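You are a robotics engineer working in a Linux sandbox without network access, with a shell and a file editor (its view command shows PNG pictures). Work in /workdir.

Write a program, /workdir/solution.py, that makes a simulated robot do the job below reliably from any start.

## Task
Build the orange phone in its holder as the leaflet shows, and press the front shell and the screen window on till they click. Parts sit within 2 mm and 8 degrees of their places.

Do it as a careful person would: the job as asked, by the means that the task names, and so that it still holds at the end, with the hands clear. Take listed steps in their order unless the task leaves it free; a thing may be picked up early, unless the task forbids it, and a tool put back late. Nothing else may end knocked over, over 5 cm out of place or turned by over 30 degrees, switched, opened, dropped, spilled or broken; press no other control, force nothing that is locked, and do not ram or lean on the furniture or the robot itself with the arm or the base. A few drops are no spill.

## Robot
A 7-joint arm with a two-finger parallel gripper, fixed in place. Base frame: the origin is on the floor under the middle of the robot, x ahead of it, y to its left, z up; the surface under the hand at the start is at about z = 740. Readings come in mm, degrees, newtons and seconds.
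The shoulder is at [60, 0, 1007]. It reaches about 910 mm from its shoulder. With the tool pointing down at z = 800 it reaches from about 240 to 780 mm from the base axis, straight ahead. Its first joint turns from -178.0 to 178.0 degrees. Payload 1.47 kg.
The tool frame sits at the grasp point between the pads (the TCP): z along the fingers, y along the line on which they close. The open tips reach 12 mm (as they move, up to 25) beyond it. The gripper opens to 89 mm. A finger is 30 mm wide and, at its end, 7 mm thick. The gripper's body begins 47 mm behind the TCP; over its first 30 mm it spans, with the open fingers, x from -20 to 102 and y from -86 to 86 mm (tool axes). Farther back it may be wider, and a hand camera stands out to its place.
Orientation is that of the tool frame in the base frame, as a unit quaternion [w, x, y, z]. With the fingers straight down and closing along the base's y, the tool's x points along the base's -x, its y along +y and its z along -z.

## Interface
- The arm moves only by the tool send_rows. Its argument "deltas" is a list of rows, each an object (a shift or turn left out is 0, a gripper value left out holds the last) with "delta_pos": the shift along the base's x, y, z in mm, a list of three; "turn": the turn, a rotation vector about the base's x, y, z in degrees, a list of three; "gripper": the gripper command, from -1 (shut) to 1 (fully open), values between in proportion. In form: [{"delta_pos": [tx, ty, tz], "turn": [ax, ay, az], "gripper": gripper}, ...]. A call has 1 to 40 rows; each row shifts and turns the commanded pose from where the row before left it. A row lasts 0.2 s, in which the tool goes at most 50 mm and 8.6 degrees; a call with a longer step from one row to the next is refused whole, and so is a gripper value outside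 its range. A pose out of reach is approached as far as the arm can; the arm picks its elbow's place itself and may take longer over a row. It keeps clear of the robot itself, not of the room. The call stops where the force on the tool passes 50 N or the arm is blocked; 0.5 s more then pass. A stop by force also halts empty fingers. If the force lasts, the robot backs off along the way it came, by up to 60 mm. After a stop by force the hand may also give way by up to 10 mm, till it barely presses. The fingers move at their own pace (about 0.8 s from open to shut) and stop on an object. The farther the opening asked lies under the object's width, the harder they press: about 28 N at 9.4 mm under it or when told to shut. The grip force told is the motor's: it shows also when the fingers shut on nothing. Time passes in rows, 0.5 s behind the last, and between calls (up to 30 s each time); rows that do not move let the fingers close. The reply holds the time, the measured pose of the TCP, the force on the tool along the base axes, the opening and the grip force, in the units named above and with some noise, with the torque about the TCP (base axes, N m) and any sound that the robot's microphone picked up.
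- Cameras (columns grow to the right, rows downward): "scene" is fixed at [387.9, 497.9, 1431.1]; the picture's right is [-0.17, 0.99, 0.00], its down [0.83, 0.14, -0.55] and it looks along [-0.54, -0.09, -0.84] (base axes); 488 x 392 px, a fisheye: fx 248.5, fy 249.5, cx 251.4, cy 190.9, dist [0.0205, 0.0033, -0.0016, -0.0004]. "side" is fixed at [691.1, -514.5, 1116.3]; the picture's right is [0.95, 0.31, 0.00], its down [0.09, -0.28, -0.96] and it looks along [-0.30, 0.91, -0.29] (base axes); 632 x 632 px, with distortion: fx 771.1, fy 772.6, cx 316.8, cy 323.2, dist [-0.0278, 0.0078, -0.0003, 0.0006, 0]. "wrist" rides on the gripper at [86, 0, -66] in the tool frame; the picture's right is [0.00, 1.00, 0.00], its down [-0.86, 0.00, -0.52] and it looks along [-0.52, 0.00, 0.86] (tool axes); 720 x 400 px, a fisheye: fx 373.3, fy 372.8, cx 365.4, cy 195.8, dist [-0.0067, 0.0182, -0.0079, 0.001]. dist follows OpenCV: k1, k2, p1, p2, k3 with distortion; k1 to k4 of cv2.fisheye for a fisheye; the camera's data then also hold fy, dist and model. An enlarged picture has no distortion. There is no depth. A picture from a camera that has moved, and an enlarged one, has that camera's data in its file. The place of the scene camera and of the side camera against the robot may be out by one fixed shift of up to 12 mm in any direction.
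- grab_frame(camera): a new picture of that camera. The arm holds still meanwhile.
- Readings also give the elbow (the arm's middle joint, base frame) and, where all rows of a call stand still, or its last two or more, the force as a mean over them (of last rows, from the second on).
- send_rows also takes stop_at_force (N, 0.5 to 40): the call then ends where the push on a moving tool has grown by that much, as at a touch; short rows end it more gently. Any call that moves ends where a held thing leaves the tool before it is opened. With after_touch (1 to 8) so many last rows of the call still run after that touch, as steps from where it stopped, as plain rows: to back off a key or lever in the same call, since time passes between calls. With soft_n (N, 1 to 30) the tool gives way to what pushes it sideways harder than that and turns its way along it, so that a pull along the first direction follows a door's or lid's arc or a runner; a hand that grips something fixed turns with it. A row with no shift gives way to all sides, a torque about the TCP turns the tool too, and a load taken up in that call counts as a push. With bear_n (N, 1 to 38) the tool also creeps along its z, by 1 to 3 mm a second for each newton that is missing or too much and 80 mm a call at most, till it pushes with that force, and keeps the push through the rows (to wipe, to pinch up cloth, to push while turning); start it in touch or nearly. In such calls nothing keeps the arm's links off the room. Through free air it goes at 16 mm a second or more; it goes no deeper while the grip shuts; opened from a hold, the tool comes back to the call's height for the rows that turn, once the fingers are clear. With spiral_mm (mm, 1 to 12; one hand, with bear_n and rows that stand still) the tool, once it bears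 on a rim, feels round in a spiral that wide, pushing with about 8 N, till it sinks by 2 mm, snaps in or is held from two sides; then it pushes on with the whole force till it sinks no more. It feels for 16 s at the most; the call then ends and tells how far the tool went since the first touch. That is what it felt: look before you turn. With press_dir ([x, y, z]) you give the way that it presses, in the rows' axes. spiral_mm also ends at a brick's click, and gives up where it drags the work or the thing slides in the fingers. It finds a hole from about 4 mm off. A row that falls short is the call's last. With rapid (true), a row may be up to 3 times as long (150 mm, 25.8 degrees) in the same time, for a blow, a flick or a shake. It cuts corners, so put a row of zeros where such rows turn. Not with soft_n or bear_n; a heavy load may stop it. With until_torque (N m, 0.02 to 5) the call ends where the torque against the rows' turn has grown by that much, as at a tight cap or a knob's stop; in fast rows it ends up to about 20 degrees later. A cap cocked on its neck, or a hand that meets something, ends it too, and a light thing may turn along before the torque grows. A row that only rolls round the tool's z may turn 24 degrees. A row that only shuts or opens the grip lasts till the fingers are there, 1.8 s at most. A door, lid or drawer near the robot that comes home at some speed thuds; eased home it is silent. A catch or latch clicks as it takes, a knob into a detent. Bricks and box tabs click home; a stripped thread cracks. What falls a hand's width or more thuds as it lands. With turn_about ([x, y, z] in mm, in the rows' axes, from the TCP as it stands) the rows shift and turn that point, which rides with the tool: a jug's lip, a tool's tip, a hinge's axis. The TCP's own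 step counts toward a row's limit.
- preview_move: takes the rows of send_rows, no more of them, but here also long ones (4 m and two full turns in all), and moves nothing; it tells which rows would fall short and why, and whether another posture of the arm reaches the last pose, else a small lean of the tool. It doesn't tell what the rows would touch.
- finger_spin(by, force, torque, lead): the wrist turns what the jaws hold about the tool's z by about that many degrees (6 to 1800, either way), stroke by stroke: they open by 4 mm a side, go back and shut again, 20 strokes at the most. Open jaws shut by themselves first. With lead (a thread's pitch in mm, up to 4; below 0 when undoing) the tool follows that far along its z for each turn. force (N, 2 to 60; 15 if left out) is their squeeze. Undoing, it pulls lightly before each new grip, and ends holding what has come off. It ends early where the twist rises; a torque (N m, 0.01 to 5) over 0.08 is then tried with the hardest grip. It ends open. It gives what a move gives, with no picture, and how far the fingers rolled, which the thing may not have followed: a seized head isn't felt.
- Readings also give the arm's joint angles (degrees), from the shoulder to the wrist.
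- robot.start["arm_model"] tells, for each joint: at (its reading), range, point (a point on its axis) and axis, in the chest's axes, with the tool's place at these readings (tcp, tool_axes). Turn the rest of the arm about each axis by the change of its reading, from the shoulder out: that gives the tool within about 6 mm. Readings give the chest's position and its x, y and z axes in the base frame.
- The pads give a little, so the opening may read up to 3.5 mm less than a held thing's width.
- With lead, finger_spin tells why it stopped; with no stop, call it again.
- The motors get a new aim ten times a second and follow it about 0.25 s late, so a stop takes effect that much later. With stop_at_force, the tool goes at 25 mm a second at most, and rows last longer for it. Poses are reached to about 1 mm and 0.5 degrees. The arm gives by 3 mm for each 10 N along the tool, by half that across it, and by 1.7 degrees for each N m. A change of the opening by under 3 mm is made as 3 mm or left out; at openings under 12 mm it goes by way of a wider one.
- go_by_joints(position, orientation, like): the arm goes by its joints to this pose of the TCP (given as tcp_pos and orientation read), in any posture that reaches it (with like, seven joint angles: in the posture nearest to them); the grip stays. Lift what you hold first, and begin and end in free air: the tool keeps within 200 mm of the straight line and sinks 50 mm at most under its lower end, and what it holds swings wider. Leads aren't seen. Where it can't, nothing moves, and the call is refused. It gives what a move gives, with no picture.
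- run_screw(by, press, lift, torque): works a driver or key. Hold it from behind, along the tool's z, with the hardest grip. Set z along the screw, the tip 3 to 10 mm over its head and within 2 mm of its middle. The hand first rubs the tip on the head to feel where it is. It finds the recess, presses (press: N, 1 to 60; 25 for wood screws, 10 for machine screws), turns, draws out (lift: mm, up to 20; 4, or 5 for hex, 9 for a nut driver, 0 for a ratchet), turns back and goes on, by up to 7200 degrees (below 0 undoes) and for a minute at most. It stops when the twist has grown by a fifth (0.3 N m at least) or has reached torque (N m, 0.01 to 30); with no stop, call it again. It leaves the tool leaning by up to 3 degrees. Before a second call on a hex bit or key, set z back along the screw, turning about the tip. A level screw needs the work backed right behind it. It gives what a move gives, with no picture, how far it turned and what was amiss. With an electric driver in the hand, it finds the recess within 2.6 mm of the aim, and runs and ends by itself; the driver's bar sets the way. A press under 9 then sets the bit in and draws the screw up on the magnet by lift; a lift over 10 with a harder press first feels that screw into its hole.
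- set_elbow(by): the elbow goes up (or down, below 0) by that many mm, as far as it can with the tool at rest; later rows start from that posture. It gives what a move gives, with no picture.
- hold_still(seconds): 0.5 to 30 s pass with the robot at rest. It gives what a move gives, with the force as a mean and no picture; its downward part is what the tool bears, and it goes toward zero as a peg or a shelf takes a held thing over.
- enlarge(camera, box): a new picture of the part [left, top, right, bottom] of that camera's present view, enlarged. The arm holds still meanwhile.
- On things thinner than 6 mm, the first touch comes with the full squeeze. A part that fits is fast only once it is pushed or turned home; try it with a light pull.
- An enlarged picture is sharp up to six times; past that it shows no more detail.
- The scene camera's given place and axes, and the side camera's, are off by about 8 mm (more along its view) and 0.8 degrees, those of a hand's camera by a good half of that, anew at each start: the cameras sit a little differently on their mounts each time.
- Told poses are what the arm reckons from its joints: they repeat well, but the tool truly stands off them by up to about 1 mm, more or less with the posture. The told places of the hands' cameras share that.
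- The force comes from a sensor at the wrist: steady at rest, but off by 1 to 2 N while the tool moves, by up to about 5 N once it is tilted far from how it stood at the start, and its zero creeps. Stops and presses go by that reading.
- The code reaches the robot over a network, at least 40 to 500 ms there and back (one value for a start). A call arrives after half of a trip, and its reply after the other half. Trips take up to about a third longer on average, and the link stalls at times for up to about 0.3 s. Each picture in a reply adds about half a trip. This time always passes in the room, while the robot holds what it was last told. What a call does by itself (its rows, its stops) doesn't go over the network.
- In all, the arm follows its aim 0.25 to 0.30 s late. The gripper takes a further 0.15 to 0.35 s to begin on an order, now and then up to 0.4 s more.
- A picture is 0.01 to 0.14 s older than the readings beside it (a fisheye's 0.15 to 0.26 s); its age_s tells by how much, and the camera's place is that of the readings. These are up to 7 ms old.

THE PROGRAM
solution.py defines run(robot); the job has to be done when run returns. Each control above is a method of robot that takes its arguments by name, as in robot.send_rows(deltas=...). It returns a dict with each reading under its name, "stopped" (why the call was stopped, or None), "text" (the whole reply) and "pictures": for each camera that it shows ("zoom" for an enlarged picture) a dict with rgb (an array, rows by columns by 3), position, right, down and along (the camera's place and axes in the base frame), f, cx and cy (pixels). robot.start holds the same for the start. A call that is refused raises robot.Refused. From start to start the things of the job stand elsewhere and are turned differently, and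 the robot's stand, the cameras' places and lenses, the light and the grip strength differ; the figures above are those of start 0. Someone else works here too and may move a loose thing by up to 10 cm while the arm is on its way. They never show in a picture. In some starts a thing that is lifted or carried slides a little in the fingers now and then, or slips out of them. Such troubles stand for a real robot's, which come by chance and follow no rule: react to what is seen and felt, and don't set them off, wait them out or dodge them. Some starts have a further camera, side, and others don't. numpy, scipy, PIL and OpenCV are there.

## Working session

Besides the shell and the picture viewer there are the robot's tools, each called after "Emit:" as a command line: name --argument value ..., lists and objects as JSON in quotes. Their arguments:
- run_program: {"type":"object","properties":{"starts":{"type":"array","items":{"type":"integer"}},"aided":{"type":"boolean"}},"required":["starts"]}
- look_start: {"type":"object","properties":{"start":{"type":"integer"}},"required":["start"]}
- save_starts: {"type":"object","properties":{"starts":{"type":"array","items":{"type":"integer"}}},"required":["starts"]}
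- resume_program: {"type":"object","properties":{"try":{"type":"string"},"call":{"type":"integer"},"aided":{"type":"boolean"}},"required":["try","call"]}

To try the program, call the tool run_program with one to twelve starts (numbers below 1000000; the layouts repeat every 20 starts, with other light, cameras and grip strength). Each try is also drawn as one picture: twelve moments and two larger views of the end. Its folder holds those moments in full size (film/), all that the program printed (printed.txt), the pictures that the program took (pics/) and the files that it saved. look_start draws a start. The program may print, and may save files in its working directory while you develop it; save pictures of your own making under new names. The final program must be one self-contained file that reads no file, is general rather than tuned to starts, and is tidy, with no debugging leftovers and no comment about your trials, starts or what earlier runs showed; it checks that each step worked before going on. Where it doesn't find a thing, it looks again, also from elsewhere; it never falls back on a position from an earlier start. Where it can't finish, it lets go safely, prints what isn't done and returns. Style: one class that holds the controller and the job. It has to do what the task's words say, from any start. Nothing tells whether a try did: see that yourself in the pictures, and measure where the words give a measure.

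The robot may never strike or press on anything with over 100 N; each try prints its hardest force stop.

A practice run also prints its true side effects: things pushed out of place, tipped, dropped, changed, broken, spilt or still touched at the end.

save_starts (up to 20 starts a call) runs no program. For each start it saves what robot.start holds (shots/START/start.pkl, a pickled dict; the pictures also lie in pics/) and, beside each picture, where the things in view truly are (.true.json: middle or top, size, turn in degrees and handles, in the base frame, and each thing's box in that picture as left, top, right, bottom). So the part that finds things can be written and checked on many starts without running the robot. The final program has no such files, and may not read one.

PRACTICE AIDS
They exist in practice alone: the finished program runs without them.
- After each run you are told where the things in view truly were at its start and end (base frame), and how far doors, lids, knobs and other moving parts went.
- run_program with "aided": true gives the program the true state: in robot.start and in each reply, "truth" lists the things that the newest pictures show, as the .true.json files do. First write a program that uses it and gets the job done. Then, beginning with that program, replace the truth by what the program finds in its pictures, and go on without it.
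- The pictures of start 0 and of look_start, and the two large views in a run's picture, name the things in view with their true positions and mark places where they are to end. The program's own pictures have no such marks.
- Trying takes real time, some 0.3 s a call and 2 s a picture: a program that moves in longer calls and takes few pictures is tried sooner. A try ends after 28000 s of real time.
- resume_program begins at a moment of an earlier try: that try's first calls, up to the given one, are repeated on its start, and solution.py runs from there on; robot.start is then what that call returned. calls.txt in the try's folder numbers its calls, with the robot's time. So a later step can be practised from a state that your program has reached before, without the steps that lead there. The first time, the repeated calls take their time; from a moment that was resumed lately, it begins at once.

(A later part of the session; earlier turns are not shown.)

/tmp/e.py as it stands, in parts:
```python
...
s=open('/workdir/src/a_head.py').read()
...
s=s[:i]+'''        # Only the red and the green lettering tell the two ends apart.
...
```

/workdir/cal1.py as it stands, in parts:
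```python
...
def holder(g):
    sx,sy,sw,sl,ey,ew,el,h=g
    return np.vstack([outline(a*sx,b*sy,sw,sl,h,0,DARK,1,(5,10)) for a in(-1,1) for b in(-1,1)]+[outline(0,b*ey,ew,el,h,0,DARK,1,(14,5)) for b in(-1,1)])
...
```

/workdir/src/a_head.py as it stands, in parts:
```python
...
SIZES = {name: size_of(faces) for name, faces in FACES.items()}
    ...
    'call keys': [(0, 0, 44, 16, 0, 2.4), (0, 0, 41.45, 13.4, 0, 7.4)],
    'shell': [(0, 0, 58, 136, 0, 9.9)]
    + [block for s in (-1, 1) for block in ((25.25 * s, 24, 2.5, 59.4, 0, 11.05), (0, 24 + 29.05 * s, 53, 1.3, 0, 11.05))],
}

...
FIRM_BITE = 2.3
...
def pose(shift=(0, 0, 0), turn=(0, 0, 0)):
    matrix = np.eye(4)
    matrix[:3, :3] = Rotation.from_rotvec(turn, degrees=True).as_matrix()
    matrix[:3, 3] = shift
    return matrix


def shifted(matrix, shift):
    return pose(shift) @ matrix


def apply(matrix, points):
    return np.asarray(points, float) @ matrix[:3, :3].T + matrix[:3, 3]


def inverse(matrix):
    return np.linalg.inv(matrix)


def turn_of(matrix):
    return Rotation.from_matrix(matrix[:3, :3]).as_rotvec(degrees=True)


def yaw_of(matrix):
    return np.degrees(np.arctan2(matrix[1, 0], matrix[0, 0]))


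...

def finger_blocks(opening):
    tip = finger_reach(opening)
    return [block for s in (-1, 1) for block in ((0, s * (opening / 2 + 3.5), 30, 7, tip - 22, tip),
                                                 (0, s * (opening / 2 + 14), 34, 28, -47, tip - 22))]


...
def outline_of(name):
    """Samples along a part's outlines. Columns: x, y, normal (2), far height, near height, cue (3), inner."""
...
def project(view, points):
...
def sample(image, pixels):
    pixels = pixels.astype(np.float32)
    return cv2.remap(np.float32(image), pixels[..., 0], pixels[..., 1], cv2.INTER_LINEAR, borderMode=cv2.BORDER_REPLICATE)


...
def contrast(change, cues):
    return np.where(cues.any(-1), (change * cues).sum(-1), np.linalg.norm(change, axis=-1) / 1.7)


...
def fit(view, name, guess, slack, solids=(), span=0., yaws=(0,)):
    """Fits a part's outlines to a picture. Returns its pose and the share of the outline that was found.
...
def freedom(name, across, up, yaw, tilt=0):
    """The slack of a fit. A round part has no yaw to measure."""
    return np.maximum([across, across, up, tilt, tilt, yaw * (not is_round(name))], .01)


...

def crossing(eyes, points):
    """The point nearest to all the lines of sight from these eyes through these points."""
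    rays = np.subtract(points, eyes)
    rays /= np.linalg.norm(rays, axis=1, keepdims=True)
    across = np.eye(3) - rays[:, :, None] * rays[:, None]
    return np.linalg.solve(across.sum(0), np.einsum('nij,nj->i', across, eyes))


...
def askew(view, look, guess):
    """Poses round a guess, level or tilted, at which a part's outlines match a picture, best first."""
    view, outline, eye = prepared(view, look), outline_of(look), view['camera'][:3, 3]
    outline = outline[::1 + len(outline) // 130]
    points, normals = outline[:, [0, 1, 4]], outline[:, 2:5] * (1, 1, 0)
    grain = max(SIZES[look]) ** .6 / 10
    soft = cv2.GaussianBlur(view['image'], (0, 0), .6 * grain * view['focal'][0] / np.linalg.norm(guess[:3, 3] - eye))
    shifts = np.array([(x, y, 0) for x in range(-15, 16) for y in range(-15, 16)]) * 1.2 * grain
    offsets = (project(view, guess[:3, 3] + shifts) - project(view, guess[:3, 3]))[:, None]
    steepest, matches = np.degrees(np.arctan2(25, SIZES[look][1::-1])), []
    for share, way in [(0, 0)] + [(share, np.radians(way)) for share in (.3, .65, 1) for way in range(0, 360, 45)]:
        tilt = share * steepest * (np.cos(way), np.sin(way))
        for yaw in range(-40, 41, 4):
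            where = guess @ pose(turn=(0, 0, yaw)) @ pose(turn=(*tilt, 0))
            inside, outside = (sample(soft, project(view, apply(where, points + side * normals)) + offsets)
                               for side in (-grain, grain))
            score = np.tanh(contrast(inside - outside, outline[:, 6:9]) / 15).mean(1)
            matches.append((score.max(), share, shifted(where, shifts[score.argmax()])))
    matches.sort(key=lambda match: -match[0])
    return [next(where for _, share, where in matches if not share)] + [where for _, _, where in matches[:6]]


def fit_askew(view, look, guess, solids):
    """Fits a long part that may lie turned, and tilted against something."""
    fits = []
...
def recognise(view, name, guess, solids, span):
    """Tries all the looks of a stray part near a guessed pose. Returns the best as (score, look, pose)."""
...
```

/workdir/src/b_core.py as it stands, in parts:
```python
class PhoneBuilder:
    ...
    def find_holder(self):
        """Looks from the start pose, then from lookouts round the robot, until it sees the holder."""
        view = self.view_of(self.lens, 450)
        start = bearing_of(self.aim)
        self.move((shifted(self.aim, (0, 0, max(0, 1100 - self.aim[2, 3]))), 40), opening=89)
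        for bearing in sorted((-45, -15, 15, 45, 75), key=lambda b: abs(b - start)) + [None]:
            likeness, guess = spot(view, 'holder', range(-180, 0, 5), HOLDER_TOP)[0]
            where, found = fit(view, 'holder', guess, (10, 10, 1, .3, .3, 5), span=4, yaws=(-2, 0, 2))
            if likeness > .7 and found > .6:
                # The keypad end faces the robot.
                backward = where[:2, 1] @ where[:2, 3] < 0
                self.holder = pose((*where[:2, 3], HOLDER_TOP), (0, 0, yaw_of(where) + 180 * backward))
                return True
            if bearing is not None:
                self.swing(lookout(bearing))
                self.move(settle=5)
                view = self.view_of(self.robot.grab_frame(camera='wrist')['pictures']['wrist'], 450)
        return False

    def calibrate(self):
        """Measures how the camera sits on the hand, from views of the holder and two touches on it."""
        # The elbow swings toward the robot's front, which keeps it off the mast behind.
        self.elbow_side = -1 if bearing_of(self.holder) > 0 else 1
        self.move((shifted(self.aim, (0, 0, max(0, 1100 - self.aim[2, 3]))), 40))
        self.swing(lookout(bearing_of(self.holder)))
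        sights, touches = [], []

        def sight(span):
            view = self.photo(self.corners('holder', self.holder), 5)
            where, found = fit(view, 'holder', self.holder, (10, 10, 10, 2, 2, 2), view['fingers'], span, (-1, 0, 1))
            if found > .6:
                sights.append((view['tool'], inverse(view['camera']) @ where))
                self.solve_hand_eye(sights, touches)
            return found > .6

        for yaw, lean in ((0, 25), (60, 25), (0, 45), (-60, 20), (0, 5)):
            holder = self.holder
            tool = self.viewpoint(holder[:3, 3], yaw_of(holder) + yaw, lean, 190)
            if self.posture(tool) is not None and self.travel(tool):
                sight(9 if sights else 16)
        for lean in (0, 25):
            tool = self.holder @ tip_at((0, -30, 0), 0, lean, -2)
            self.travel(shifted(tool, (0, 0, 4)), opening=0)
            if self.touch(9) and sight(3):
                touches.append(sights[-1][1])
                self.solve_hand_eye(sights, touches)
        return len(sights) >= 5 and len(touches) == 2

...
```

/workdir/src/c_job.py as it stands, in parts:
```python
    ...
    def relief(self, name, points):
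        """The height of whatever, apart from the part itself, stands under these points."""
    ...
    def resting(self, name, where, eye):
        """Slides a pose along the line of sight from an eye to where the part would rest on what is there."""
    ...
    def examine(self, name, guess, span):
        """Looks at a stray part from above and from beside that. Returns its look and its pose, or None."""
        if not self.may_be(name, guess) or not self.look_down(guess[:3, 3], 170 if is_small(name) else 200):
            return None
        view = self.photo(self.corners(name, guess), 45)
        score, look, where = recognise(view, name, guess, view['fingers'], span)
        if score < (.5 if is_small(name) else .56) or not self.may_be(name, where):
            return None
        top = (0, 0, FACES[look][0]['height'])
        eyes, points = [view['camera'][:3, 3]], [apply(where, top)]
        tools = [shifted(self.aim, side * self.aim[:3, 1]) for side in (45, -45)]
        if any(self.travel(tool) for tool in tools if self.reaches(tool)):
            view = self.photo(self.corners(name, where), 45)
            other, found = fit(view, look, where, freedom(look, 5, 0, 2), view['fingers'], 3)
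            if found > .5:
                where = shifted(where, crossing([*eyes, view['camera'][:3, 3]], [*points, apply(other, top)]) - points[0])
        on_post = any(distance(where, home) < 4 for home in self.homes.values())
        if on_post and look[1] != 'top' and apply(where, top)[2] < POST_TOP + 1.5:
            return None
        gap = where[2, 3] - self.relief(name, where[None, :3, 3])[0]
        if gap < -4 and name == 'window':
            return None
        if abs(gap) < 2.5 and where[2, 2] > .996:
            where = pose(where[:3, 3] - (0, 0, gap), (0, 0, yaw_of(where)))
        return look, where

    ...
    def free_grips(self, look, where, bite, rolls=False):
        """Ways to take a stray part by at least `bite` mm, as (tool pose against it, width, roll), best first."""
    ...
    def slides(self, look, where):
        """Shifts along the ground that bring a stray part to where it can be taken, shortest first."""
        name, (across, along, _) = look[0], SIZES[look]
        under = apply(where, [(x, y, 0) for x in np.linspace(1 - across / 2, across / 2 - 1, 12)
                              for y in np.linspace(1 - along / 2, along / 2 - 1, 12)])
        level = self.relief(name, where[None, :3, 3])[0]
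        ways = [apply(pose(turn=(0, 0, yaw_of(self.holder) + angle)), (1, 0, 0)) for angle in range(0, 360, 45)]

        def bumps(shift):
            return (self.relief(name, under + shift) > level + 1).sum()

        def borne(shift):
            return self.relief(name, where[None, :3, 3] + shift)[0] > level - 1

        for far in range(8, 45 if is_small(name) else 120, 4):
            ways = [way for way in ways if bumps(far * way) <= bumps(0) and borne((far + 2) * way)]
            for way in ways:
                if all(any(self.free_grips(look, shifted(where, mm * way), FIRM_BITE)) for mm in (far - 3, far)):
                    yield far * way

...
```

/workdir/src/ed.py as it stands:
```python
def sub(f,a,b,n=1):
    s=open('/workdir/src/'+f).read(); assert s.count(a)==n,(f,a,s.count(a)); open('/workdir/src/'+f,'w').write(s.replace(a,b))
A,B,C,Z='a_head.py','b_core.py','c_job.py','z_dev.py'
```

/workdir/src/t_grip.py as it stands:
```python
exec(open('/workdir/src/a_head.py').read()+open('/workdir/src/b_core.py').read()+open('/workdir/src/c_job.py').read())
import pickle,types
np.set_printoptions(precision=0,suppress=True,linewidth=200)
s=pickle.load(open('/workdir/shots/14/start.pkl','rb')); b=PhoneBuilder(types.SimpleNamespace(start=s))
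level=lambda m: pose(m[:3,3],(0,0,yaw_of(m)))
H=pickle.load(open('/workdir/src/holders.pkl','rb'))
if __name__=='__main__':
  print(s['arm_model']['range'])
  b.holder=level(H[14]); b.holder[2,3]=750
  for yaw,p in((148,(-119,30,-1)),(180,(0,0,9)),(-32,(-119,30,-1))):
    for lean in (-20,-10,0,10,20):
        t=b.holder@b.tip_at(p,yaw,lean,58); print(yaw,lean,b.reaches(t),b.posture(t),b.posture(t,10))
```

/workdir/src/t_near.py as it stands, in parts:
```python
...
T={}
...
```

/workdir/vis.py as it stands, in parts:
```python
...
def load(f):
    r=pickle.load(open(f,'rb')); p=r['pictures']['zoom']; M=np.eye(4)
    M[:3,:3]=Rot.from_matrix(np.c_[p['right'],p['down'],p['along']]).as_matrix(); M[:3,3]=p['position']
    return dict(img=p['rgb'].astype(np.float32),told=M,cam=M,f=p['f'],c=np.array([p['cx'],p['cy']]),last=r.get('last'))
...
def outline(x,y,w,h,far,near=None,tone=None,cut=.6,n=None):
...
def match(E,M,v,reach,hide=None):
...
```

View /workdir/v/a.png

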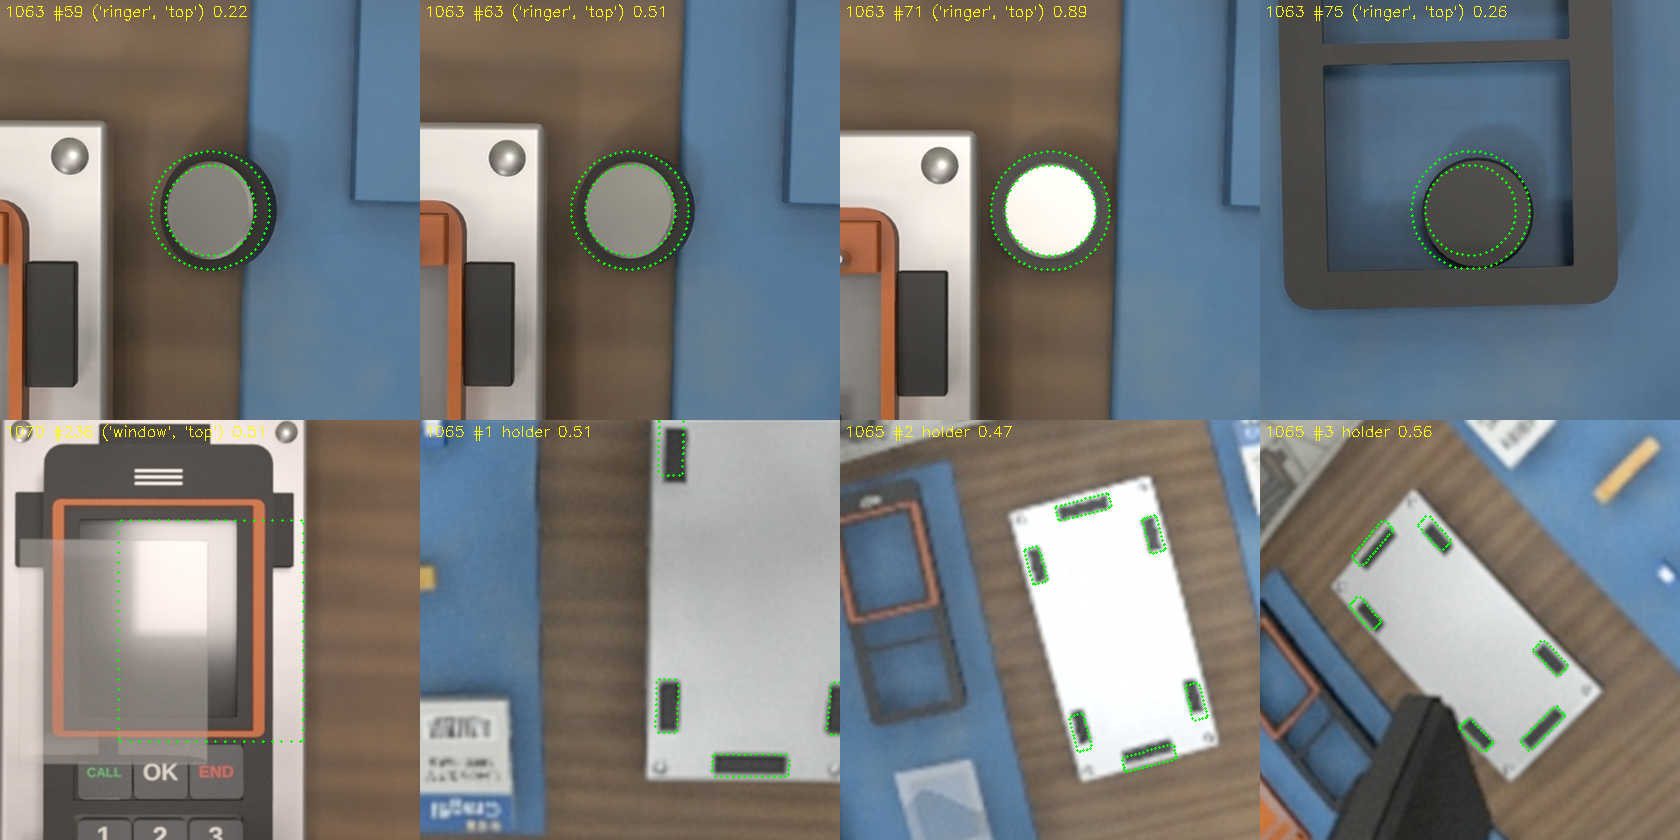

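```bash
cd /workdir; grep -h "^CAL" runs/02[3-9]_*/log.txt | sed 's/[][]/ /g' | awk '{n++; for(i=3;i<=8;i++){s[i]+=$i; q[i]+=$i*$i; if($i>M[i])M[i]=$i; if($i<m[i])m[i]=$i}} END{for(i=3;i<=8;i++) printf "%d mean %.1f sd %.1f [%.1f %.1f]\n",n,s[i]/n,sqrt(q[i]/n),m[i],M[i]}'; for d in runs/02[5-9]_*; do grep -m3 "fit#.*holder" $d/log.txt | awk '{printf "%s ",substr($3,3)}'; echo -n "| "; done; echo
cat > /tmp/t.py <<'EOF'
import sys,pickle,re,glob,time
exec(open('/workdir/src/a_head.py').read())
np.set_printoptions(precision=1,suppress=True,linewidth=200)
for d,k,p,yaw in (('029_start1070',236,(-11,16,17),0),('028_start1050',225,(-11.2,13.8,16.7),-2),('028_start1057',199,(-61,-36.6,-1.8),-4.5),('028_start1043',287,(-23.5,14,16.3),7)):
    d='runs/'+d; st=sorted(glob.glob(d+'/state_*.pkl'),key=lambda s:int(s.split('_')[-1][:-4])); H=pickle.load(open(st[-1],'rb'))['holder']
    f=pickle.load(open(d+'/fit%04d.pkl'%k,'rb')); v=f['view']; v['image']=cv2.imread(d+'/img%04d.jpg'%v['id'])[:,:,::-1].astype(np.float32)
    w=H@pose(p,(0,0,yaw)); look=('window','top')
    for i in range(3): w,s=fit(v,look,w,freedom(look,5,5,5,8),f['solids'],2.5,(-2,0,2))
    print(d,s,(inverse(H)@w)[:3,3],v['image'].shape)
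    o=outline_of(look)[::5]; I,O=(sample(v['image'],project(v,apply(w,np.c_[o[:,:2]+sd*o[:,2:4],o[:,4]]))[None])[0] for sd in(-.8,.8))
    print(' '.join('%d,%d,%d>%d,%d,%d'%(*a,*b) for a,b in zip(O,I)))
EOF
python /tmp/t.py
```

```text
80 mean -0.4 sd 3.0 [-10.8 7.9]
80 mean 0.0 sd 2.8 [-6.5 9.9]
80 mean 0.1 sd 5.8 [-12.8 17.4]
80 mean -0.1 sd 0.3 [-0.9 0.5]
80 mean 0.0 sd 0.4 [-0.6 2.2]
80 mean -0.0 sd 0.5 [-3.2 0.9]
0.96 1.00 1.00 | 0.85 1.00 1.00 | 0.81 0.92 1.00 | 0.98 1.00 1.00 | 0.94 1.00 1.00 | 0.87 0.26 0.40 | 0.70 1.00 1.00 | 0.96 1.00 1.00 | 0.97 1.00 1.00 | 0.74 1.00 1.00 | 0.98 1.00 1.00 | 0.99 0.40 0.42 | 0.95 1.00 1.00 | 0.99 1.00 1.00 | 0.92 1.00 1.00 | 0.65 1.00 1.00 | 0.96 0.68 1.00 | 0.94 1.00 1.00 | 1.00 0.38 0.38 | 0.82 1.00 1.00 | 0.95 1.00 1.00 | 0.97 1.00 1.00 | 0.78 1.00 1.00 | 0.13 0.99 1.00 | 0.98 1.00 1.00 | 0.83 1.00 1.00 | 0.92 0.92 1.00 | 0.99 1.00 1.00 | 0.78 0.35 0.36 | 1.00 1.00 1.00 | 0.94 1.00 1.00 | 0.52 0.60 0.23 | 0.95 1.00 1.00 | 1.00 0.57 0.64 | 0.98 1.00 1.00 | 0.96 1.00 1.00 | 1.00 1.00 1.00 | 0.98 1.00 1.00 | 0.37 0.95 1.00 | 0.77 1.00 0.99 | 1.00 1.00 1.00 | 0.96 1.00 1.00 | 0.90 1.00 1.00 | 0.51 0.47 0.56 | 0.96 1.00 1.00 | 1.00 1.00 1.00 | 0.95 1.00 1.00 | 0.84 1.00 1.00 | 0.87 1.00 1.00 | 0.93 1.00 1.00 | 
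runs/029_start1070 0.6894389271848569 [-11.2  15.4  17.5] (720, 720, 3)
55,50,47>107,102,96 61,56,53>122,115,109 149,140,135>168,159,154 232,219,211>254,248,240 84,79,77>111,104,98 52,48,45>105,98,92 103,97,94>131,124,118 218,205,197>252,237,230 235,220,213>254,244,238 84,79,79>104,98,95 83,79,78>104,99,95 72,84,67>100,96,92 165,152,144>174,161,152 54,49,46>109,102,96 231,217,208>221,207,198 218,204,195>213,199,190 214,200,191>208,194,185 196,183,174>194,180,172
runs/028_start1050 0.6741548465488134 [-11.2  13.8  16.7] (720, 720, 3)
45,45,43>90,90,88 52,51,49>103,102,100 97,105,94>132,140,129 143,146,135>196,196,184 117,73,68>119,91,83 43,42,40>90,91,87 63,80,62>95,107,95 127,135,120>185,186,173 138,142,128>192,193,179 70,70,70>85,85,83 70,72,71>89,89,89 73,106,76>85,86,83 161,158,153>160,157,153 47,47,45>90,89,85 200,197,190>189,189,181 189,186,181>181,179,174 187,184,178>178,176,171 173,172,168>173,172,167
runs/028_start1057 0.8163666631861102 [-61.  -36.6  -1.8] (720, 720, 3)
77,110,151>122,137,160 57,54,52>110,109,109 103,84,70>135,123,114 96,78,64>130,120,111 204,196,193>189,184,180 205,198,194>231,224,220 61,57,56>237,229,226 255,253,254>253,252,248 254,254,254>254,254,252 82,66,51>128,119,112 98,77,60>135,122,113 61,53,47>117,112,106 69,103,141>120,134,153 78,114,152>120,135,156 77,112,150>122,138,159 73,109,151>121,137,160 72,107,145>118,135,156 72,106,144>102,119,144
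runs/028_start1043 0.9200882513772121 [-23.5  14.   16.3] (720, 720, 3)
92,75,57>108,99,89 203,202,197>194,194,189 161,99,72>157,111,92 87,97,82>121,128,121 54,70,59>115,120,118 54,68,53>96,106,98 75,93,77>106,118,108 133,144,128>193,197,183 135,143,130>195,199,185 143,145,141>90,100,92 123,122,118>134,139,135 39,41,40>89,91,90 160,162,163>154,158,157 82,66,51>103,96,88 75,63,49>103,98,92 79,66,52>106,101,95 76,64,50>100,97,92 48,41,35>93,93,90
```

```bash
cd /workdir; for d in runs/02[3-9]_*; do f=$(awk '/^CAL True/{exit} /fit#.*holder/{printf "%s ",substr($3,3)}' $d/log.txt); if echo "$f" | grep -q "0\.[0-6]"; then echo "${d#runs/} $f $(grep '^CAL' $d/log.txt | cut -c1-60 | tr '\n' ' ')"; fi; done
```

```text
023_start45 0.89 0.38 0.47 0.51 0.52 0.48 0.06 0.38 1.00 1.00 1.00 0.98 1.00 1.00 1.00  CAL False [ 0. -0. -0.] [ 0.  0. -0.] [ 463.77 -133.98  750. CAL True [-2.99 -1.1   8.37] [ 0.28  0.05 -0.09] [ 464.52 -1 
023_start52 0.99 0.42 0.49 0.42 0.65 1.00 1.00 1.00 1.00 1.00 0.98 0.99 1.00 1.00  CAL False [-10.79   0.92   8.18] [-0.95  2.17 -3.24] [532.48 CAL True [-4.14  0.92  7.53] [-0.42  0.24 -0.37] [534.11 335 
023_start59 0.31 0.34 0.92 1.00 1.00 1.00 1.00 1.00 1.00  CAL True [ 2.58 -2.7  -6.19] [0.22 0.12 0.29] [426.96 300.92 
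024_start61 0.90 0.30 0.28 1.00 1.00 1.00 1.00 1.00  CAL True [ -0.57   0.64 -11.14] [-0.6  -0.49 -0.16] [462.45  
024_start70 0.78 0.42 0.44 0.53 0.54 0.59 0.24 0.16 0.84 0.83 1.00 0.99 0.99 1.00 1.00  CAL False [0. 0. 0.] [-0.  0.  0.] [646.69 286.01 750.  ] CAL True [ 3.15  2.77 11.91] [ 0.23 -0.17 -0.4 ] [638.81 299 
024_start72 0.96 0.31 1.00 1.00 1.00 1.00 1.00 1.00  CAL True [2.85 6.83 3.27] [-0.41  0.02  0.05] [533.75 334.87 
024_start79 0.30 0.92 1.00 1.00 1.00 1.00 1.00 1.00 1.00  CAL True [ 6.83 -3.61  3.91] [-0.22  0.15  0.08] [427.46 299 
025_start87 0.87 0.26 0.40 0.28 0.23 0.34 0.18 0.13 0.32 0.89 0.98 0.97 1.00 1.00  CAL False [ 0.  0. -0.] [0. 0. 0.] [620.36 240.82 750.  ] CAL True [ -3.73   3.31 -10.06] [-0.38 -0.12  0.52] [639.63  
025_start99 0.99 0.40 0.42 0.46 0.49 0.91 0.96 0.97 1.00 0.99 0.99 1.00 1.00  CAL False [0. 0. 0.] [-0.47  0.07  0.03] [430.84 307.   757. CAL True [ 2.23  4.42 10.12] [-0.34  0.2  -0.02] [427.06 299 
026_start1009 0.65 1.00 1.00 1.00 1.00 1.00 1.00 1.00  CAL True [ 3.14 -3.95 14.38] [-0.35 -0.11  0.27] [533.32 264 
026_start1011 0.96 0.68 1.00 1.00 1.00 1.00 1.00 1.00  CAL True [-0.7   3.43  7.66] [ 0.19  0.02 -0.1 ] [496.71 229 
027_start1020 1.00 0.38 0.38 0.41 0.51 0.56 0.03 0.14 0.86 1.00 1.00 0.99 0.99 1.00 1.00  CAL False [-0. -0. -0.] [0. 0. 0.] [456.3  266.99 750.  ] CAL True [-2.83  2.01  9.32] [-0.02  0.11  0.02] [462.16 263 
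027_start1027 0.13 0.99 1.00 1.00 1.00 1.00 1.00 1.00  CAL True [-3.76 -0.96 -1.55] [0.25 0.21 0.3 ] [639.4  229.48 
028_start1043 0.78 0.35 0.36 1.00 1.00 1.00 1.00 1.00  CAL True [ -1.02   2.21 -12.78] [ 0.12 -0.02 -0.03] [639.38  
028_start1049 0.52 0.60 0.23 0.43 0.24 0.24 0.46 0.15 0.28 0.29 0.78 1.00 1.00 1.00 1.00 1.00  CAL False [-0.  0.  0.] [ 0. -0.  0.] [540.56 263.5  750.  ] CAL True [-1.06  0.77 17.37] [-0.36 -0.13 -0.6 ] [533.5  265 
028_start1051 1.00 0.57 0.64 1.00 1.00 1.00 1.00 1.00  CAL True [ 2.02 -3.86  7.11] [-0.27 -0.36  0.63] [497.47 228 
029_start1060 0.37 0.95 1.00 1.00 1.00 1.00 1.00 1.00 1.00  CAL True [ 1.68 -2.6   1.48] [-0.36  0.43 -0.12] [463.61 264 
029_start1065 0.51 0.47 0.56 0.45 0.08 0.13  
```

```bash
cd /workdir/src && cat > /tmp/e.py <<'EOF'
from ed import *
sub(A,'''def crossing(eyes, points):''','''def fit_holder(view, guess, span):
    """Fits the holder while the camera's place on the hand, and so its distance from the holder, is in doubt."""
    ray = guess[:3, 3] - view['camera'][:3, 3]
    fits = []
    for farther in (0, -6, 6, -12, 12, -18, 18, -24, 24):
        where = shifted(guess, farther * ray / np.linalg.norm(ray))
        for reach, yaws in ((span, (-3, -1.5, 0, 1.5, 3)), (2, (0,))):
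            where, found = fit(view, 'holder', where, (10, 10, 10, 2, 2, 3), view['fingers'], reach, yaws)
        fits.append((where, found))
        if found > .95:
            break
    return max(fits, key=lambda item: item[1])


def crossing(eyes, points):''')
sub(B,"fit(view, 'holder', guess, (10, 10, 1, .3, .3, 5), span=4, yaws=(-2, 0, 2))","fit_holder(view, guess, 5)")
sub(B,"fit(view, 'holder', self.holder, (10, 10, 10, 2, 2, 2), view['fingers'], span, (-1, 0, 1))","fit_holder(view, self.holder, span)")
EOF
PYTHONPATH=. python /tmp/e.py; cd ..; cat > t_cal.py <<'EOF'
import sys,pickle,re,glob,time
exec(open('/workdir/src/a_head.py').read())
np.set_printoptions(precision=1,suppress=True,linewidth=200)
for d in sorted(glob.glob('runs/02[3-9]_*')):
    L=open(d+'/log.txt').read().split('CAL True')[0]; F=re.findall(r'fit#(\d+) holder f=(\S+)',L)[:4]; out=[]
    if all(float(f)>.8 for _,f in F): continue
    for k,old in F:
        f=pickle.load(open(d+'/fit%04d.pkl'%int(k),'rb')); v=f['view']; v['image']=cv2.imread(d+'/img%04d.jpg'%v['id'])[:,:,::-1].astype(np.float32)
        t=time.time(); w,s=fit_holder(v,f['guess'],5 if v['fisheye'] is not None else 24); D=inverse(f['guess'])@w
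        out.append('%s%s>%.2f %s%s'%('F' if v['fisheye'] is not None else '',old,s,np.round(D[:3,3]).astype(int),np.round(turn_of(D)).astype(int)))
    print(d[-4:],' '.join(out).replace('  ',' '),'%.1fs'%(time.time()-t))
EOF
python t_cal.py
```

```text
rt45 F0.89>0.99 [ 2 -2 5][1 0 0] 0.38>1.00 [ 9 0 10][0 0 0] 0.47>1.00 [8 2 9][0 0 0] 0.51>1.00 [ 9 -3 9][0 0 0] 0.5s
rt52 F0.99>0.99 [ 1 -3 5][ 0 0 -1] 0.42>1.00 [ 9 -1 9][1 0 0] 0.49>1.00 [5 0 8][0 0 0] 0.42>1.00 [ 9 -5 9][0 0 0] 0.5s
rt59 F0.31>0.39 [ 1 0 -1][2 2 1] F0.34>0.38 [ -5 -22 20][3 0 3] F0.92>0.98 [-10  6 -7][-1 1 1] 1.00>1.00 [-1 -3 -6][0 0 0] 0.2s
rt61 F0.90>0.99 [ -4  8 -10][0 1 0] 0.30>1.00 [ 1  2 -12][1 0 0] 0.28>1.00 [ -2  3 -12][1 0 0] 1.00>1.00 [ 1  6 -10][ 0 0 -1] 0.3s
rt70 F0.78>0.99 [-10 -5  9][1 0 0] 0.42>1.00 [-18  7 12][0 0 0] 0.44>1.00 [-19  3 11][0 0 0] 0.53>1.00 [-18  3 12][-1 0 0] 0.5s
rt72 F0.96>0.97 [ 8 7 -5][0 0 0] 0.31>1.00 [ 4 23 3][0 0 0] 1.00>1.00 [-2 17 3][0 0 0] 1.00>1.00 [5 6 3][0 0 0] 0.2s
rt77 F0.98>0.98 [-1 5 -2][0 0 0] 0.71>1.00 [-1 9 7][0 1 0] 1.00>1.00 [-8 -1 1][1 1 0] 1.00>1.00 [ 0 -2 0][1 0 0] 0.3s
rt79 F0.30>0.34 [ 7 10 -14][1 2 5] F0.92>1.00 [-1 0 3][ 0 -1 0] 1.00>1.00 [ 1 -1 4][0 0 0] 1.00>1.00 [ 7 -5 0][0 0 0] 0.3s
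rt87 F0.87>0.99 [ 20 14 -12][0 0 0] 0.26>1.00 [ 26  9 -10][0 0 0] 0.40>1.00 [ 20 11 -11][0 0 0] 0.28>1.00 [26 13 -8][0 0 0] 0.3s
rt89 F0.70>0.93 [ 17  7 -10][1 0 1] 1.00>1.00 [-5 6 -3][0 0 0] 1.00>1.00 [ 1 -2 0][0 0 0] 1.00>1.00 [1 1 1][0 0 0] 0.3s
rt96 F0.74>0.98 [ 3 4 -9][2 0 0] 1.00>1.00 [-7 7 -5][0 0 0] 1.00>1.00 [ 0 -6 0][0 0 0] 1.00>1.00 [0 2 1][0 0 0] 0.3s
rt99 F0.99>0.99 [0 0 3][0 0 0] 0.40>1.00 [ 2 15 10][0 0 0] 0.42>1.00 [-3 10 10][0 0 0] 0.46>1.00 [ 1 12 11][0 0 0] 0.5s
1009 F0.65>0.99 [-3 -1 12][0 0 1] 1.00>1.00 [-5 4 15][1 0 0] 1.00>1.00 [ 4 -1 0][0 0 0] 1.00>1.00 [ 0 -5 -1][0 0 0] 0.3s
1011 F0.96>0.96 [-1 -1 5][ 0 -1 0] 0.68>1.00 [-4 5 7][0 0 0] 1.00>1.00 [-2 5 2][ 0 -3 0] 1.00>1.00 [ 0 -3 0][-2 -1 0] 0.3s
1020 F1.00>0.99 [ 0 -1 6][0 0 0] 0.38>1.00 [9 5 9][0 0 0] 0.38>1.00 [5 6 9][0 0 0] 0.41>1.00 [ 9 2 10][0 0 0] 0.6s
1026 F0.78>0.92 [14 2 -6][ 0 0 -1] 1.00>1.00 [-1 -2 -6][0 0 0] 1.00>1.00 [4 0 0][0 0 0] 1.00>1.00 [0 3 1][0 0 0] 0.3s
1027 F0.13>0.18 [-7 3 6][ 0 -1 0] F0.99>1.00 [ 0 3 -5][1 0 0] 1.00>1.00 [ 4 1 -1][0 0 0] 1.00>1.00 [-1 4 0][0 0 0] 0.3s
1043 F0.78>0.99 [ 8  9 -13][1 1 0] 0.35>1.00 [ 2  2 -12][0 0 0] 0.36>1.00 [ 1  3 -12][0 0 0] 1.00>1.00 [ 2  6 -11][0 0 0] 0.8s
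1049 F0.52>0.90 [-2 -2 11][1 1 0] F0.60>0.95 [-3 -2 14][1 1 0] 0.23>1.00 [-5 0 17][0 0 0] 0.43>1.00 [-9 -1 17][0 0 0] 1.1s
1051 F1.00>0.99 [-1 -3 7][0 0 0] 0.57>1.00 [-1 -2 8][0 0 0] 0.64>1.00 [ 2 -1 8][0 0 0] 1.00>1.00 [-10 -3 -2][-2 1 0] 0.2s
1060 F0.37>0.51 [ 1 -14 14][ 2 -2 4] F0.95>0.96 [ 3 1 -1][ 0 1 -1] 1.00>1.00 [4 5 3][1 0 0] 1.00>1.00 [3 0 0][0 0 0] 0.3s
1061 F0.77>0.91 [ 6 2 -8][0 0 0] 1.00>1.00 [ 3 4 -2][0 0 0] 0.99>0.99 [-1 0 0][0 0 0] 1.00>1.00 [0 1 0][0 0 0] 0.3s
1065 F0.51>1.00 [ -2  5 -11][0 0 0] F0.47>1.00 [ 0 -2 -19][-1 0 0] F0.56>0.99 [-10  3 -19][0 0 0] F0.45>0.89 [ 13  0 -22][1 0 0] 0.3s
```

```bash
cd /workdir/src && cat > /tmp/e.py <<'EOF'
from ed import *
sub(B,"likeness > .7 and found > .6","likeness > .6 and found > .75")
sub(B,"""            if found > .6:
                sights""","""            if found > .75:
                sights""")
sub(B,"            return found > .6","            return found > .75")
sub(B,"sight(9 if sights else 16)","sight(12 if sights else 24)")
sub(A,"""    'shell': [(0, 0, 58, 136, 0, 9.9)]
    + [block for s in (-1, 1) for block in ((25.25 * s, 24, 2.5, 59.4, 0, 11.05), (0, 24 + 29.05 * s, 53, 1.3, 0, 11.05))],
""","""    'shell': [(0, y, 58, length, 0, 9.9) for y, length in ((-64.7, 6.6), (-23.8, 3.6), (-4, 6.1), (58.45, 19.1))]
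    + [block for s in (-1, 1) for block in ((25.2 * s, 0, 7.6, 136, 0, 9.9), (20.7 * s, 24, 1.6, 50, 0, 9.9),
                                            (25.25 * s, 24, 2.5, 59.4, 0, 11.05), (0, 24 + 29.05 * s, 53, 1.3, 0, 11.05))],
""")
sub(A,"""            score = np.tanh(contrast(inside - outside, outline[:, 6:9]) / 15).mean(1)
            matches.append((score.max(), share, shifted(where, shifts[score.argmax()])))
    matches.sort(key=lambda match: -match[0])
    return [next(where for _, share, where in matches if not share)] + [where for _, _, where in matches[:6]]
""","""            score = np.tanh(contrast(inside - outside, outline[:, 6:9]) / 15).mean(1)
            matches.append((score.max(), shifted(where, shifts[score.argmax()])))
            if not share:
                score -= np.hypot(*shifts.T[:2]) / grain / 60
                plain.append((score.max(), shifted(where, shifts[score.argmax()])))
    return [where for found, count in ((plain, 2), (matches, 6))
            for _, where in sorted(found, key=lambda match: -match[0])[:count]]
""")
sub(A,"steepest, matches = np.degrees(np.arctan2(25, SIZES[look][1::-1])), []","steepest, matches, plain = np.degrees(np.arctan2(25, SIZES[look][1::-1])), [], []")
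sub(A,"Poses round a guess, level or tilted, at which a part's outlines match a picture, best first.","Poses round a guess at which a part's outlines match a picture: level ones near by, then any.")
sub(A,"""def finger_blocks(""",'''def underside(name, where):
    """Points spread over the underside of a part."""
    width, length, _ = SIZES[name]
    return apply(where, [(x, y, 0) for x in np.linspace(1 - width / 2, width / 2 - 1, 12)
                         for y in np.linspace(1 - length / 2, length / 2 - 1, 12)])


def finger_blocks(''')
sub(C,"""        name, (across, along, _) = look[0], SIZES[look]
        under = apply(where, [(x, y, 0) for x in np.linspace(1 - across / 2, across / 2 - 1, 12)
                              for y in np.linspace(1 - along / 2, along / 2 - 1, 12)])
""","""        name, under = look[0], underside(look, where)
""")
sub(C,"""        if gap < -4 and name == 'window':
            return None
""","")
sub(C,"""        gap = where[2, 3] - self.relief""","""        under = underside(look, where)
        if name == 'window' and (under[:, 2] < self.relief(name, under) - 3).mean() > .2:
            return None
        gap = where[2, 3] - self.relief""")
EOF
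PYTHONPATH=. python /tmp/e.py; cat t_drag.py; cd ..; sed -i "s/runs\/02\[3-9\]_\*/runs\/0[23][0-9]_*/" t_win.py; sed -i "s/    L=open(d+'\/log.txt').read().split('\\\\n'); seen=set()/    if d[5:8]<'028': continue\n&/" t_win.py;  python t_win.py | grep -v "s=0.[0-3]"
```

```text
exec(open('/workdir/src/t_grip.py').read().split("if __name__")[0])
import time,glob
np.set_printoptions(precision=1,suppress=True)
run='027_start1032'; F=sorted(glob.glob('/workdir/runs/%s/state_*'%run),key=lambda f:int(f.split('_')[-1][:-4]))
st=pickle.load(open(F[3],'rb')); b.__dict__.update({k:v for k,v in st.items() if k in('holder','hand_eye','elbow_side','homes','loose','fitted')})
b.overviews=pickle.load(open('/workdir/runs/%s/survey_0.pkl'%run,'rb')); print(list(b.fitted))
def t(look,p,yaw):
    w=b.holder@pose(p,(0,0,yaw)); t=time.time(); f=any(b.free_grips(look,w,2))
    S=list(islice(b.slides(look,w),2)); print(look,p,f,[s@b.holder[:3,:3] for s in S],'%.0fs'%(time.time()-t),flush=True)
for n in list(STEPS)[:-1]: b.loose.pop(n,None); b.fitted.setdefault(n,np.eye(4))
w=b.holder@pose((-5,10,17),(0,0,-12))
print({n:round(b.place(n)[2,3]-b.holder[2,3],1) for n in ('board','shell','screen')})
for g,ww,r in islice(b.free_grips(('window','top'),w,2),4): print(round(yaw_of(g)-90),round(np.degrees(np.arccos(-g[2,2]))),apply(inverse(b.holder)@w@g,[(-15,s*(ww/2+1),finger_reach(ww)) for s in(-1,1)]).ravel(),ww)
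028_start1043 266 s=0.44 [-100.2  -72.6    5.7] [-17.8 -20.3  -0.7] 6s
028_start1043 287 s=0.92 [-23.5  14.   16.3] [-1.5  1.4  6.9] 6s
028_start1043 318 s=0.73 [-4.  25.8 10.4] [ 6.2  3.  -0.7] 6s
028_start1044 171 s=1.00 [-122.8  -60.1    2.6] [0.1 0.3 0.7] 6s
028_start1046 197 s=1.00 [-79.9 -36.8  -4.8] [-0.4 14.   2.5] 6s
028_start1046 241 s=1.00 [-128.3  -73.2    2.6] [0.3 0.4 2.2] 6s
028_start1049 276 s=0.43 [-75.9 -59.   -2.4] [-1.6  3.2  5.5] 6s
028_start1049 297 s=0.99 [-76.8 -43.7  -3.5] [-0.8  0.5  5.6] 6s
028_start1049 319 s=1.00 [-121.9  -76.8    2.9] [ 0.2  0.7 -0.2] 6s
028_start1050 225 s=0.68 [-11.2  13.8  16.7] [-2.2  2.2 -2. ] 7s
028_start1051 203 s=0.98 [-2.5 27.1 15.8] [-0.9  1.8  6.8] 6s
028_start1051 265 s=0.95 [-2.1 52.2 15.8] [-1.8  1.3  3.8] 6s
028_start1051 287 s=1.00 [-118.9  -83.7    1.8] [ 0.3  0.4 -0.6] 6s
028_start1056 172 s=0.55 [-117.1  -77.8   -6. ] [ 5.4  7.4 -4.2] 6s
028_start1056 194 s=1.00 [-134.5  -84.6    2.9] [0.5 0.4 1. ] 6s
028_start1057 199 s=0.81 [-61.  -36.6  -1.8] [-0.1 -5.4 -4.5] 6s
028_start1057 221 s=0.79 [-61.2 -36.7  -1.7] [-0.4 -5.5 -4.4] 6s
028_start1057 419 s=0.54 [-66.1 -38.3 -15.4] [ -7.7 -27.3  -1.9] 6s
028_start1058 255 s=0.79 [-9.9 31.  16.3] [-1.   0.9  3.1] 6s
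028_start1059 208 s=0.97 [ 1.3 10.2 16.6] [-1.1  1.   5.6] 6s
028_start1059 248 s=0.93 [-0.8 11.3 15.9] [-4.6  1.3 -0.2] 6s
028_start1059 270 s=1.00 [-0.4 23.7 16.6] [-1.5  0.2 -0.1] 6sTraceback (most recent call last):
  File "/workdir/t_win.py", line 8, in <module>
    st=sorted(glob.glob(d+'/state_*.pkl'),key=lambda s:int(s.split('_')[-1][:-4])); H=pickle.load(open(st[-1],'rb'))['holder']
                                                                                                       ~~^^^^
IndexError: list index out of range
```

```bash
cd /workdir/src && cat > /tmp/e.py <<'EOF'
from ed import *
sub(C,"""        level = self.relief(name, where[None, :3, 3])[0]
""","")
sub(C,"""            return (self.relief(name, under + shift) > level + 1).sum()""","""            return (self.relief(name, under + shift) > under[:, 2] + 1.5).sum()""")
sub(C,"""            return self.relief(name, where[None, :3, 3] + shift)[0] > level - 1
""","""            props = np.float32(under[self.relief(name, under + shift) > under[:, 2].min() - 2.5, :2])
            return len(props) > 2 and cv2.pointPolygonTest(cv2.convexHull(props), where[:2, 3].tolist(), False) > 0
""")
EOF
PYTHONPATH=. python /tmp/e.py; cat > t_plan.py <<'EOF'
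exec(open('/workdir/src/t_grip.py').read().split("if __name__")[0])
import time,glob
np.set_printoptions(precision=1,suppress=True)
def load(run,i=-1):
    global R; R='/workdir/runs/'+run
    F=sorted(glob.glob(R+'/state_*'),key=lambda f:int(f.split('_')[-1][:-4]))
    st=pickle.load(open(F[i],'rb')); b.__dict__.update({k:v for k,v in st.items() if k in('holder','hand_eye','elbow_side','homes','loose','fitted')})
    b.overviews=pickle.load(open(R+'/survey_0.pkl','rb'))
def rec(k,name,p):
    f=pickle.load(open(R+'/fit%04d.pkl'%k,'rb')); v=f['view']; v['image']=cv2.imread(R+'/img%04d.jpg'%v['id'])[:,:,::-1].astype(np.float32)
    g=b.resting(name,b.holder@pose(p),v['camera'][:3,3]); s,look,w=recognise(v,name,g,f['solids'],3.5); W=inverse(b.holder)@w
    print('rec',k,'%.2f'%s,look,W[:3,3],turn_of(W)); return look,w
def t(look,w):
    t=time.time(); f=[(round(yaw_of(g)-90),round(np.degrees(np.arccos(-g[2,2])))) for g,_,_ in islice(b.free_grips(look,w,FIRM_BITE),3)]
    S=list(islice(b.slides(look,w),2)); print(look,(inverse(b.holder)@w)[:3,3],'firm',f,'weak',any(b.free_grips(look,w,.5)),[s@b.holder[:3,:3] for s in S],'%.0fs'%(time.time()-t),flush=True)
if __name__=='__main__':
    load('029_start1070'); t(*rec(236,'window',(-9.8,17,16)))
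    for p,y in(((-2.5,27,17),7),((1,10,17),6),((-23,14,17),7),((-40,0,10),0)): t(('window','top'),b.holder@pose(p,(0,0,y)))
    load('029_start1063'); t(*rec(75,'ringer',(-114,-7,0)))
EOF
python t_plan.py
```

```text
rec 236 0.69 ('window', 'top') [-11.2  15.4  17.5] [-4.6  1.6 -0.3]
('window', 'top') [-11.2  15.4  17.5] firm [(0, 20), (0, 32), (0, 10)] weak True [array([-0.,  8.,  0.]), array([-5.7,  5.7,  0. ])] 7s
('window', 'top') [-2.5 27.  17. ] firm [] weak True [array([-12.,  -0.,   0.]), array([-8.5, -8.5, -0. ])] 13s
('window', 'top') [ 1. 10. 17.] firm [] weak True [array([16.,  0., -0.]), array([-16.,  -0.,   0.])] 18s
('window', 'top') [-23.  14.  17.] firm [(0, 20), (0, 32), (0, 10)] weak True [array([ 8.,  0., -0.]), array([5.7, 5.7, 0. ])] 5s
('window', 'top') [-40.   0.  10.] firm [(90, 20), (90, 32), (90, 45)] weak True [] 2s
rec 75 0.83 ('ringer', 'back') [-114.5   -7.9   -4.9] [0. 0. 0.]
('ringer', 'back') [-114.5   -7.9   -4.9] firm [] weak False [] 19s
```

```bash
cd /workdir; for s in 1061 1063 1071; do echo == $s; awk '/^ASSEMBLE ringer/{p++} p==1' runs/029_start$s/log.txt | awk '/^RESCUE/{print; exit} {print}' | grep -v "state\|ringer/\|EXAM" | cut -c1-150 | sed 's/^ *//; s/\[-\?[0-9]*, -\?[0-9]*, -\?[0-9]*, .*\]//' | sed -n '/inspect/,$p' | head -24; done; grep -c "left the tool" runs/02[3-59]_*/log.txt | grep -v ":0"| tr '\n' ' '; for f in runs/02[3-59]_*/log.txt; do awk '/^ASSEMBLE|^PICK/{n=$2 $3} /left the tool/{print n}' $f; done | sort | uniq -c
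```

```text
== 1061
inspect [173.64 83.86 1.92][0.00 0.00 0.01]
PICK ringer
139 send t=295.3 p=[646.5, 201.8, 798.6] F=[-0.4, -0.3, -0.7] o=30.0   
140 send t=296.4 p=[646.5, 201.8, 791.7] F=[0.0, 0.1, -0.9] o=30.0   
141 send t=302.6 p=[646.7, 201.1, 774.7] F=[-0.2, 0.2, -0.8] o=30.0  T28 
touch True tip -4.34 proud -12.33
fit#51 ringer f=0.95 d=[0.10 0.13 0.00] [-0.00 0.00 -0.00] at [173.74 83.99 2.67] [-0.00 0.00 0.01]
142 send t=305.1 p=[646.7, 201.2, 784.0] F=[-0.2, -0.3, -0.9] o=30.0   
143 send t=306.9 p=[646.4, 201.4, 783.2] F=[-0.2, 0.0, -0.6] o=30.0   
144 send t=308.4 p=[646.4, 201.4, 783.2] F=[-0.6, 0.1, -0.3] o=19.5   
145 send t=310.8 p=[646.3, 201.9, 798.5] F=[0.2, 0.1, -0.8] o=19.5   
pick True low 1.21 lean 25 dz 0
INSERT ringer
fit#52 ringer f=0.92 d=[0.31 0.63 0.00] [-0.00 0.00 -0.00] at [173.27 84.37 18.27] [-0.00 0.34 -0.06]
147 send t=316.3 p=[474.8, 291.7, 797.9] F=[-0.1, 0.0, -0.4] o=19.5   
fit#53 ringer f=0.82 d=[-0.02 0.03 0.00] [-0.00 0.00 -0.00] at [-11.16 26.94 17.97] [-0.09 -0.12 0.00]
fit#54 holder f=1.00 d=[-0.08 -0.00 0.06] [-0.00 -0.00 0.00] at [-0.08 -0.00 0.06] [-0.00 -0.00 0.00]
fit#55 housing f=0.89 d=[-0.10 -0.13 -0.00] [-0.00 -0.00 -0.04] at [0.24 -0.49 -0.00] [-0.00 -0.00 -0.09]
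150 send t=317.9 p=[474.4, 292.4, 788.8] F=[-0.1, 0.3, -0.8] o=10.0  stopped in row 4: the held thing left the tool; the commanded pose is now t
151 send t=319.5 p=[474.4, 292.5, 787.8] F=[-1.2, -1.0, 3.6] o=10.0   
insert False
RELEASE ringer
152 send t=321.2 p=[474.1, 292.6, 788.2] F=[-0.5, 0.4, 0.0] o=14.8   
153 send t=322.6 p=[474.7, 291.6, 804.2] F=[-0.2, 0.0, -1.1] o=15.2   
== 1063
inspect [156.04 90.04 2.62][-0.00 0.00 0.02]
PICK ringer
148 send t=327.9 p=[815.7, 253.2, 799.3] F=[0.6, 0.1, 0.6] o=30.1   
149 send t=329.1 p=[815.7, 253.2, 792.5] F=[0.6, 0.3, 0.3] o=30.1   
150 send t=336.1 p=[815.7, 253.2, 775.4] F=[0.7, 0.4, 1.5] o=30.1  T32 
touch True tip -3.87 proud -11.87
fit#57 ringer f=0.83 d=[0.12 0.16 0.00] [-0.00 0.00 -0.00] at [156.16 90.21 3.12] [-0.00 0.00 0.02]
151 send t=338.6 p=[815.9, 253.3, 784.4] F=[0.9, 0.3, 0.6] o=30.1   
152 send t=340.6 p=[816.1, 253.4, 783.3] F=[0.7, 0.2, 1.2] o=30.1   
153 send t=342.5 p=[815.8, 253.6, 784.2] F=[0.5, 0.0, 0.9] o=30.1   
154 send t=343.9 p=[816.0, 253.5, 784.4] F=[0.2, 0.1, 1.1] o=19.5   
155 send t=346.2 p=[816.2, 253.4, 799.4] F=[0.7, 0.4, 0.6] o=19.5   
pick True low 1.71 lean 25 dz 0
INSERT ringer
fit#58 ringer f=0.94 d=[-0.73 -0.73 0.00] [-0.00 0.00 -0.00] at [155.99 89.95 17.94] [0.14 -0.28 0.30]
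157 send t=349.4 p=[714.1, 300.5, 799.7] F=[0.8, 0.3, 0.4] o=9.6  stopped in row 11: the held thing left the tool; t
insert False
RELEASE ringer
158 send t=350.7 p=[714.0, 300.5, 799.4] F=[0.9, 0.3, 0.2] o=14.7   
159 send t=352.2 p=[714.1, 299.5, 817.7] F=[0.7, 0.3, 1.0] o=14.7   
RECOVER ringer
160 send t=356.8 p=[708.3, 263.8, 935.3] F=[0.6, 0.1, 0.9] o=89.0   
arrivals#161 ['[61.11 66.02]', '[158.97 93.02]']
162 send t=360.6 p=[704.4, 275.8, 804.5] F=[0.2, 0.6, 0.8] o=89.0   
== 1071
inspect [161.10 91.59 1.91][0.00 -0.00 0.01]
PICK ringer
145 send t=304.8 p=[675.7, 179.7, 798.7] F=[0.0, -0.2, 0.2] o=30.3   
146 send t=305.8 p=[675.6, 179.4, 791.7] F=[0.4, -0.2, 0.1] o=30.3   
147 send t=312.5 p=[675.1, 179.2, 774.4] F=[-0.1, -0.2, 0.7] o=30.3  T31 
touch True tip -4.44 proud -12.44
fit#51 ringer f=0.81 d=[-0.01 0.03 -0.00] [-0.00 0.00 0.00] at [161.09 91.62 2.56] [0.00 -0.00 0.01]
148 send t=314.9 p=[675.8, 178.9, 782.7] F=[0.0, -0.1, -0.1] o=30.3   
149 send t=316.7 p=[675.8, 178.9, 782.6] F=[0.0, -0.2, 0.0] o=30.3   
150 send t=318.6 p=[675.8, 178.9, 782.7] F=[0.2, 0.0, 0.0] o=30.3   
151 send t=319.8 p=[676.7, 179.7, 786.9] F=[0.4, -0.6, 4.1] o=8.8   
pick False low 5.37 lean 30 dz 0
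RELEASE ringer
152 send t=321.4 p=[676.5, 179.8, 787.0] F=[-0.1, -0.3, -0.1] o=13.9   
153 send t=322.9 p=[675.4, 179.1, 801.2] F=[0.0, -0.1, -0.1] o=13.9   
RECOVER ringer
154 send t=326.4 p=[647.0, 152.6, 814.5] F=[0.4, -0.1, 0.0] o=88.7   
recognise 1.30 top [164.40 94.52 2.13][0.00 -0.00 0.01]
156 send t=329.9 p=[678.7, 119.9, 814.7] F=[-0.1, 0.1, 0.3] o=88.7   
examine ('top', '[164.38 94.48 3.05][0.00 -0.00 0.01]')
RESCUE ('ringer', 'top') [164.38 94.48 3.05][0.00 -0.00 0.01] 0
runs/023_start45/log.txt:1 runs/024_start66/log.txt:1 runs/024_start77/log.txt:1 runs/025_start80/log.txt:1 runs/025_start82/log.txt:1 runs/025_start84/log.txt:2 runs/025_start85/log.txt:1 runs/025_start86/log.txt:1 runs/025_start89/log.txt:1 runs/025_start91/log.txt:1 runs/025_start93/log.txt:2 runs/025_start98/log.txt:2 runs/029_start1061/log.txt:1 runs/029_start1063/log.txt:2 runs/029_start1070/log.txt:1       1 callkeys
      1 cell
      3 earphoneconnector
      1 earpiece
      1 leftdiode
      2 motor
      1 mouthpiece
      2 rightdiode
      3 ringer
      2 screen
      2 window
```

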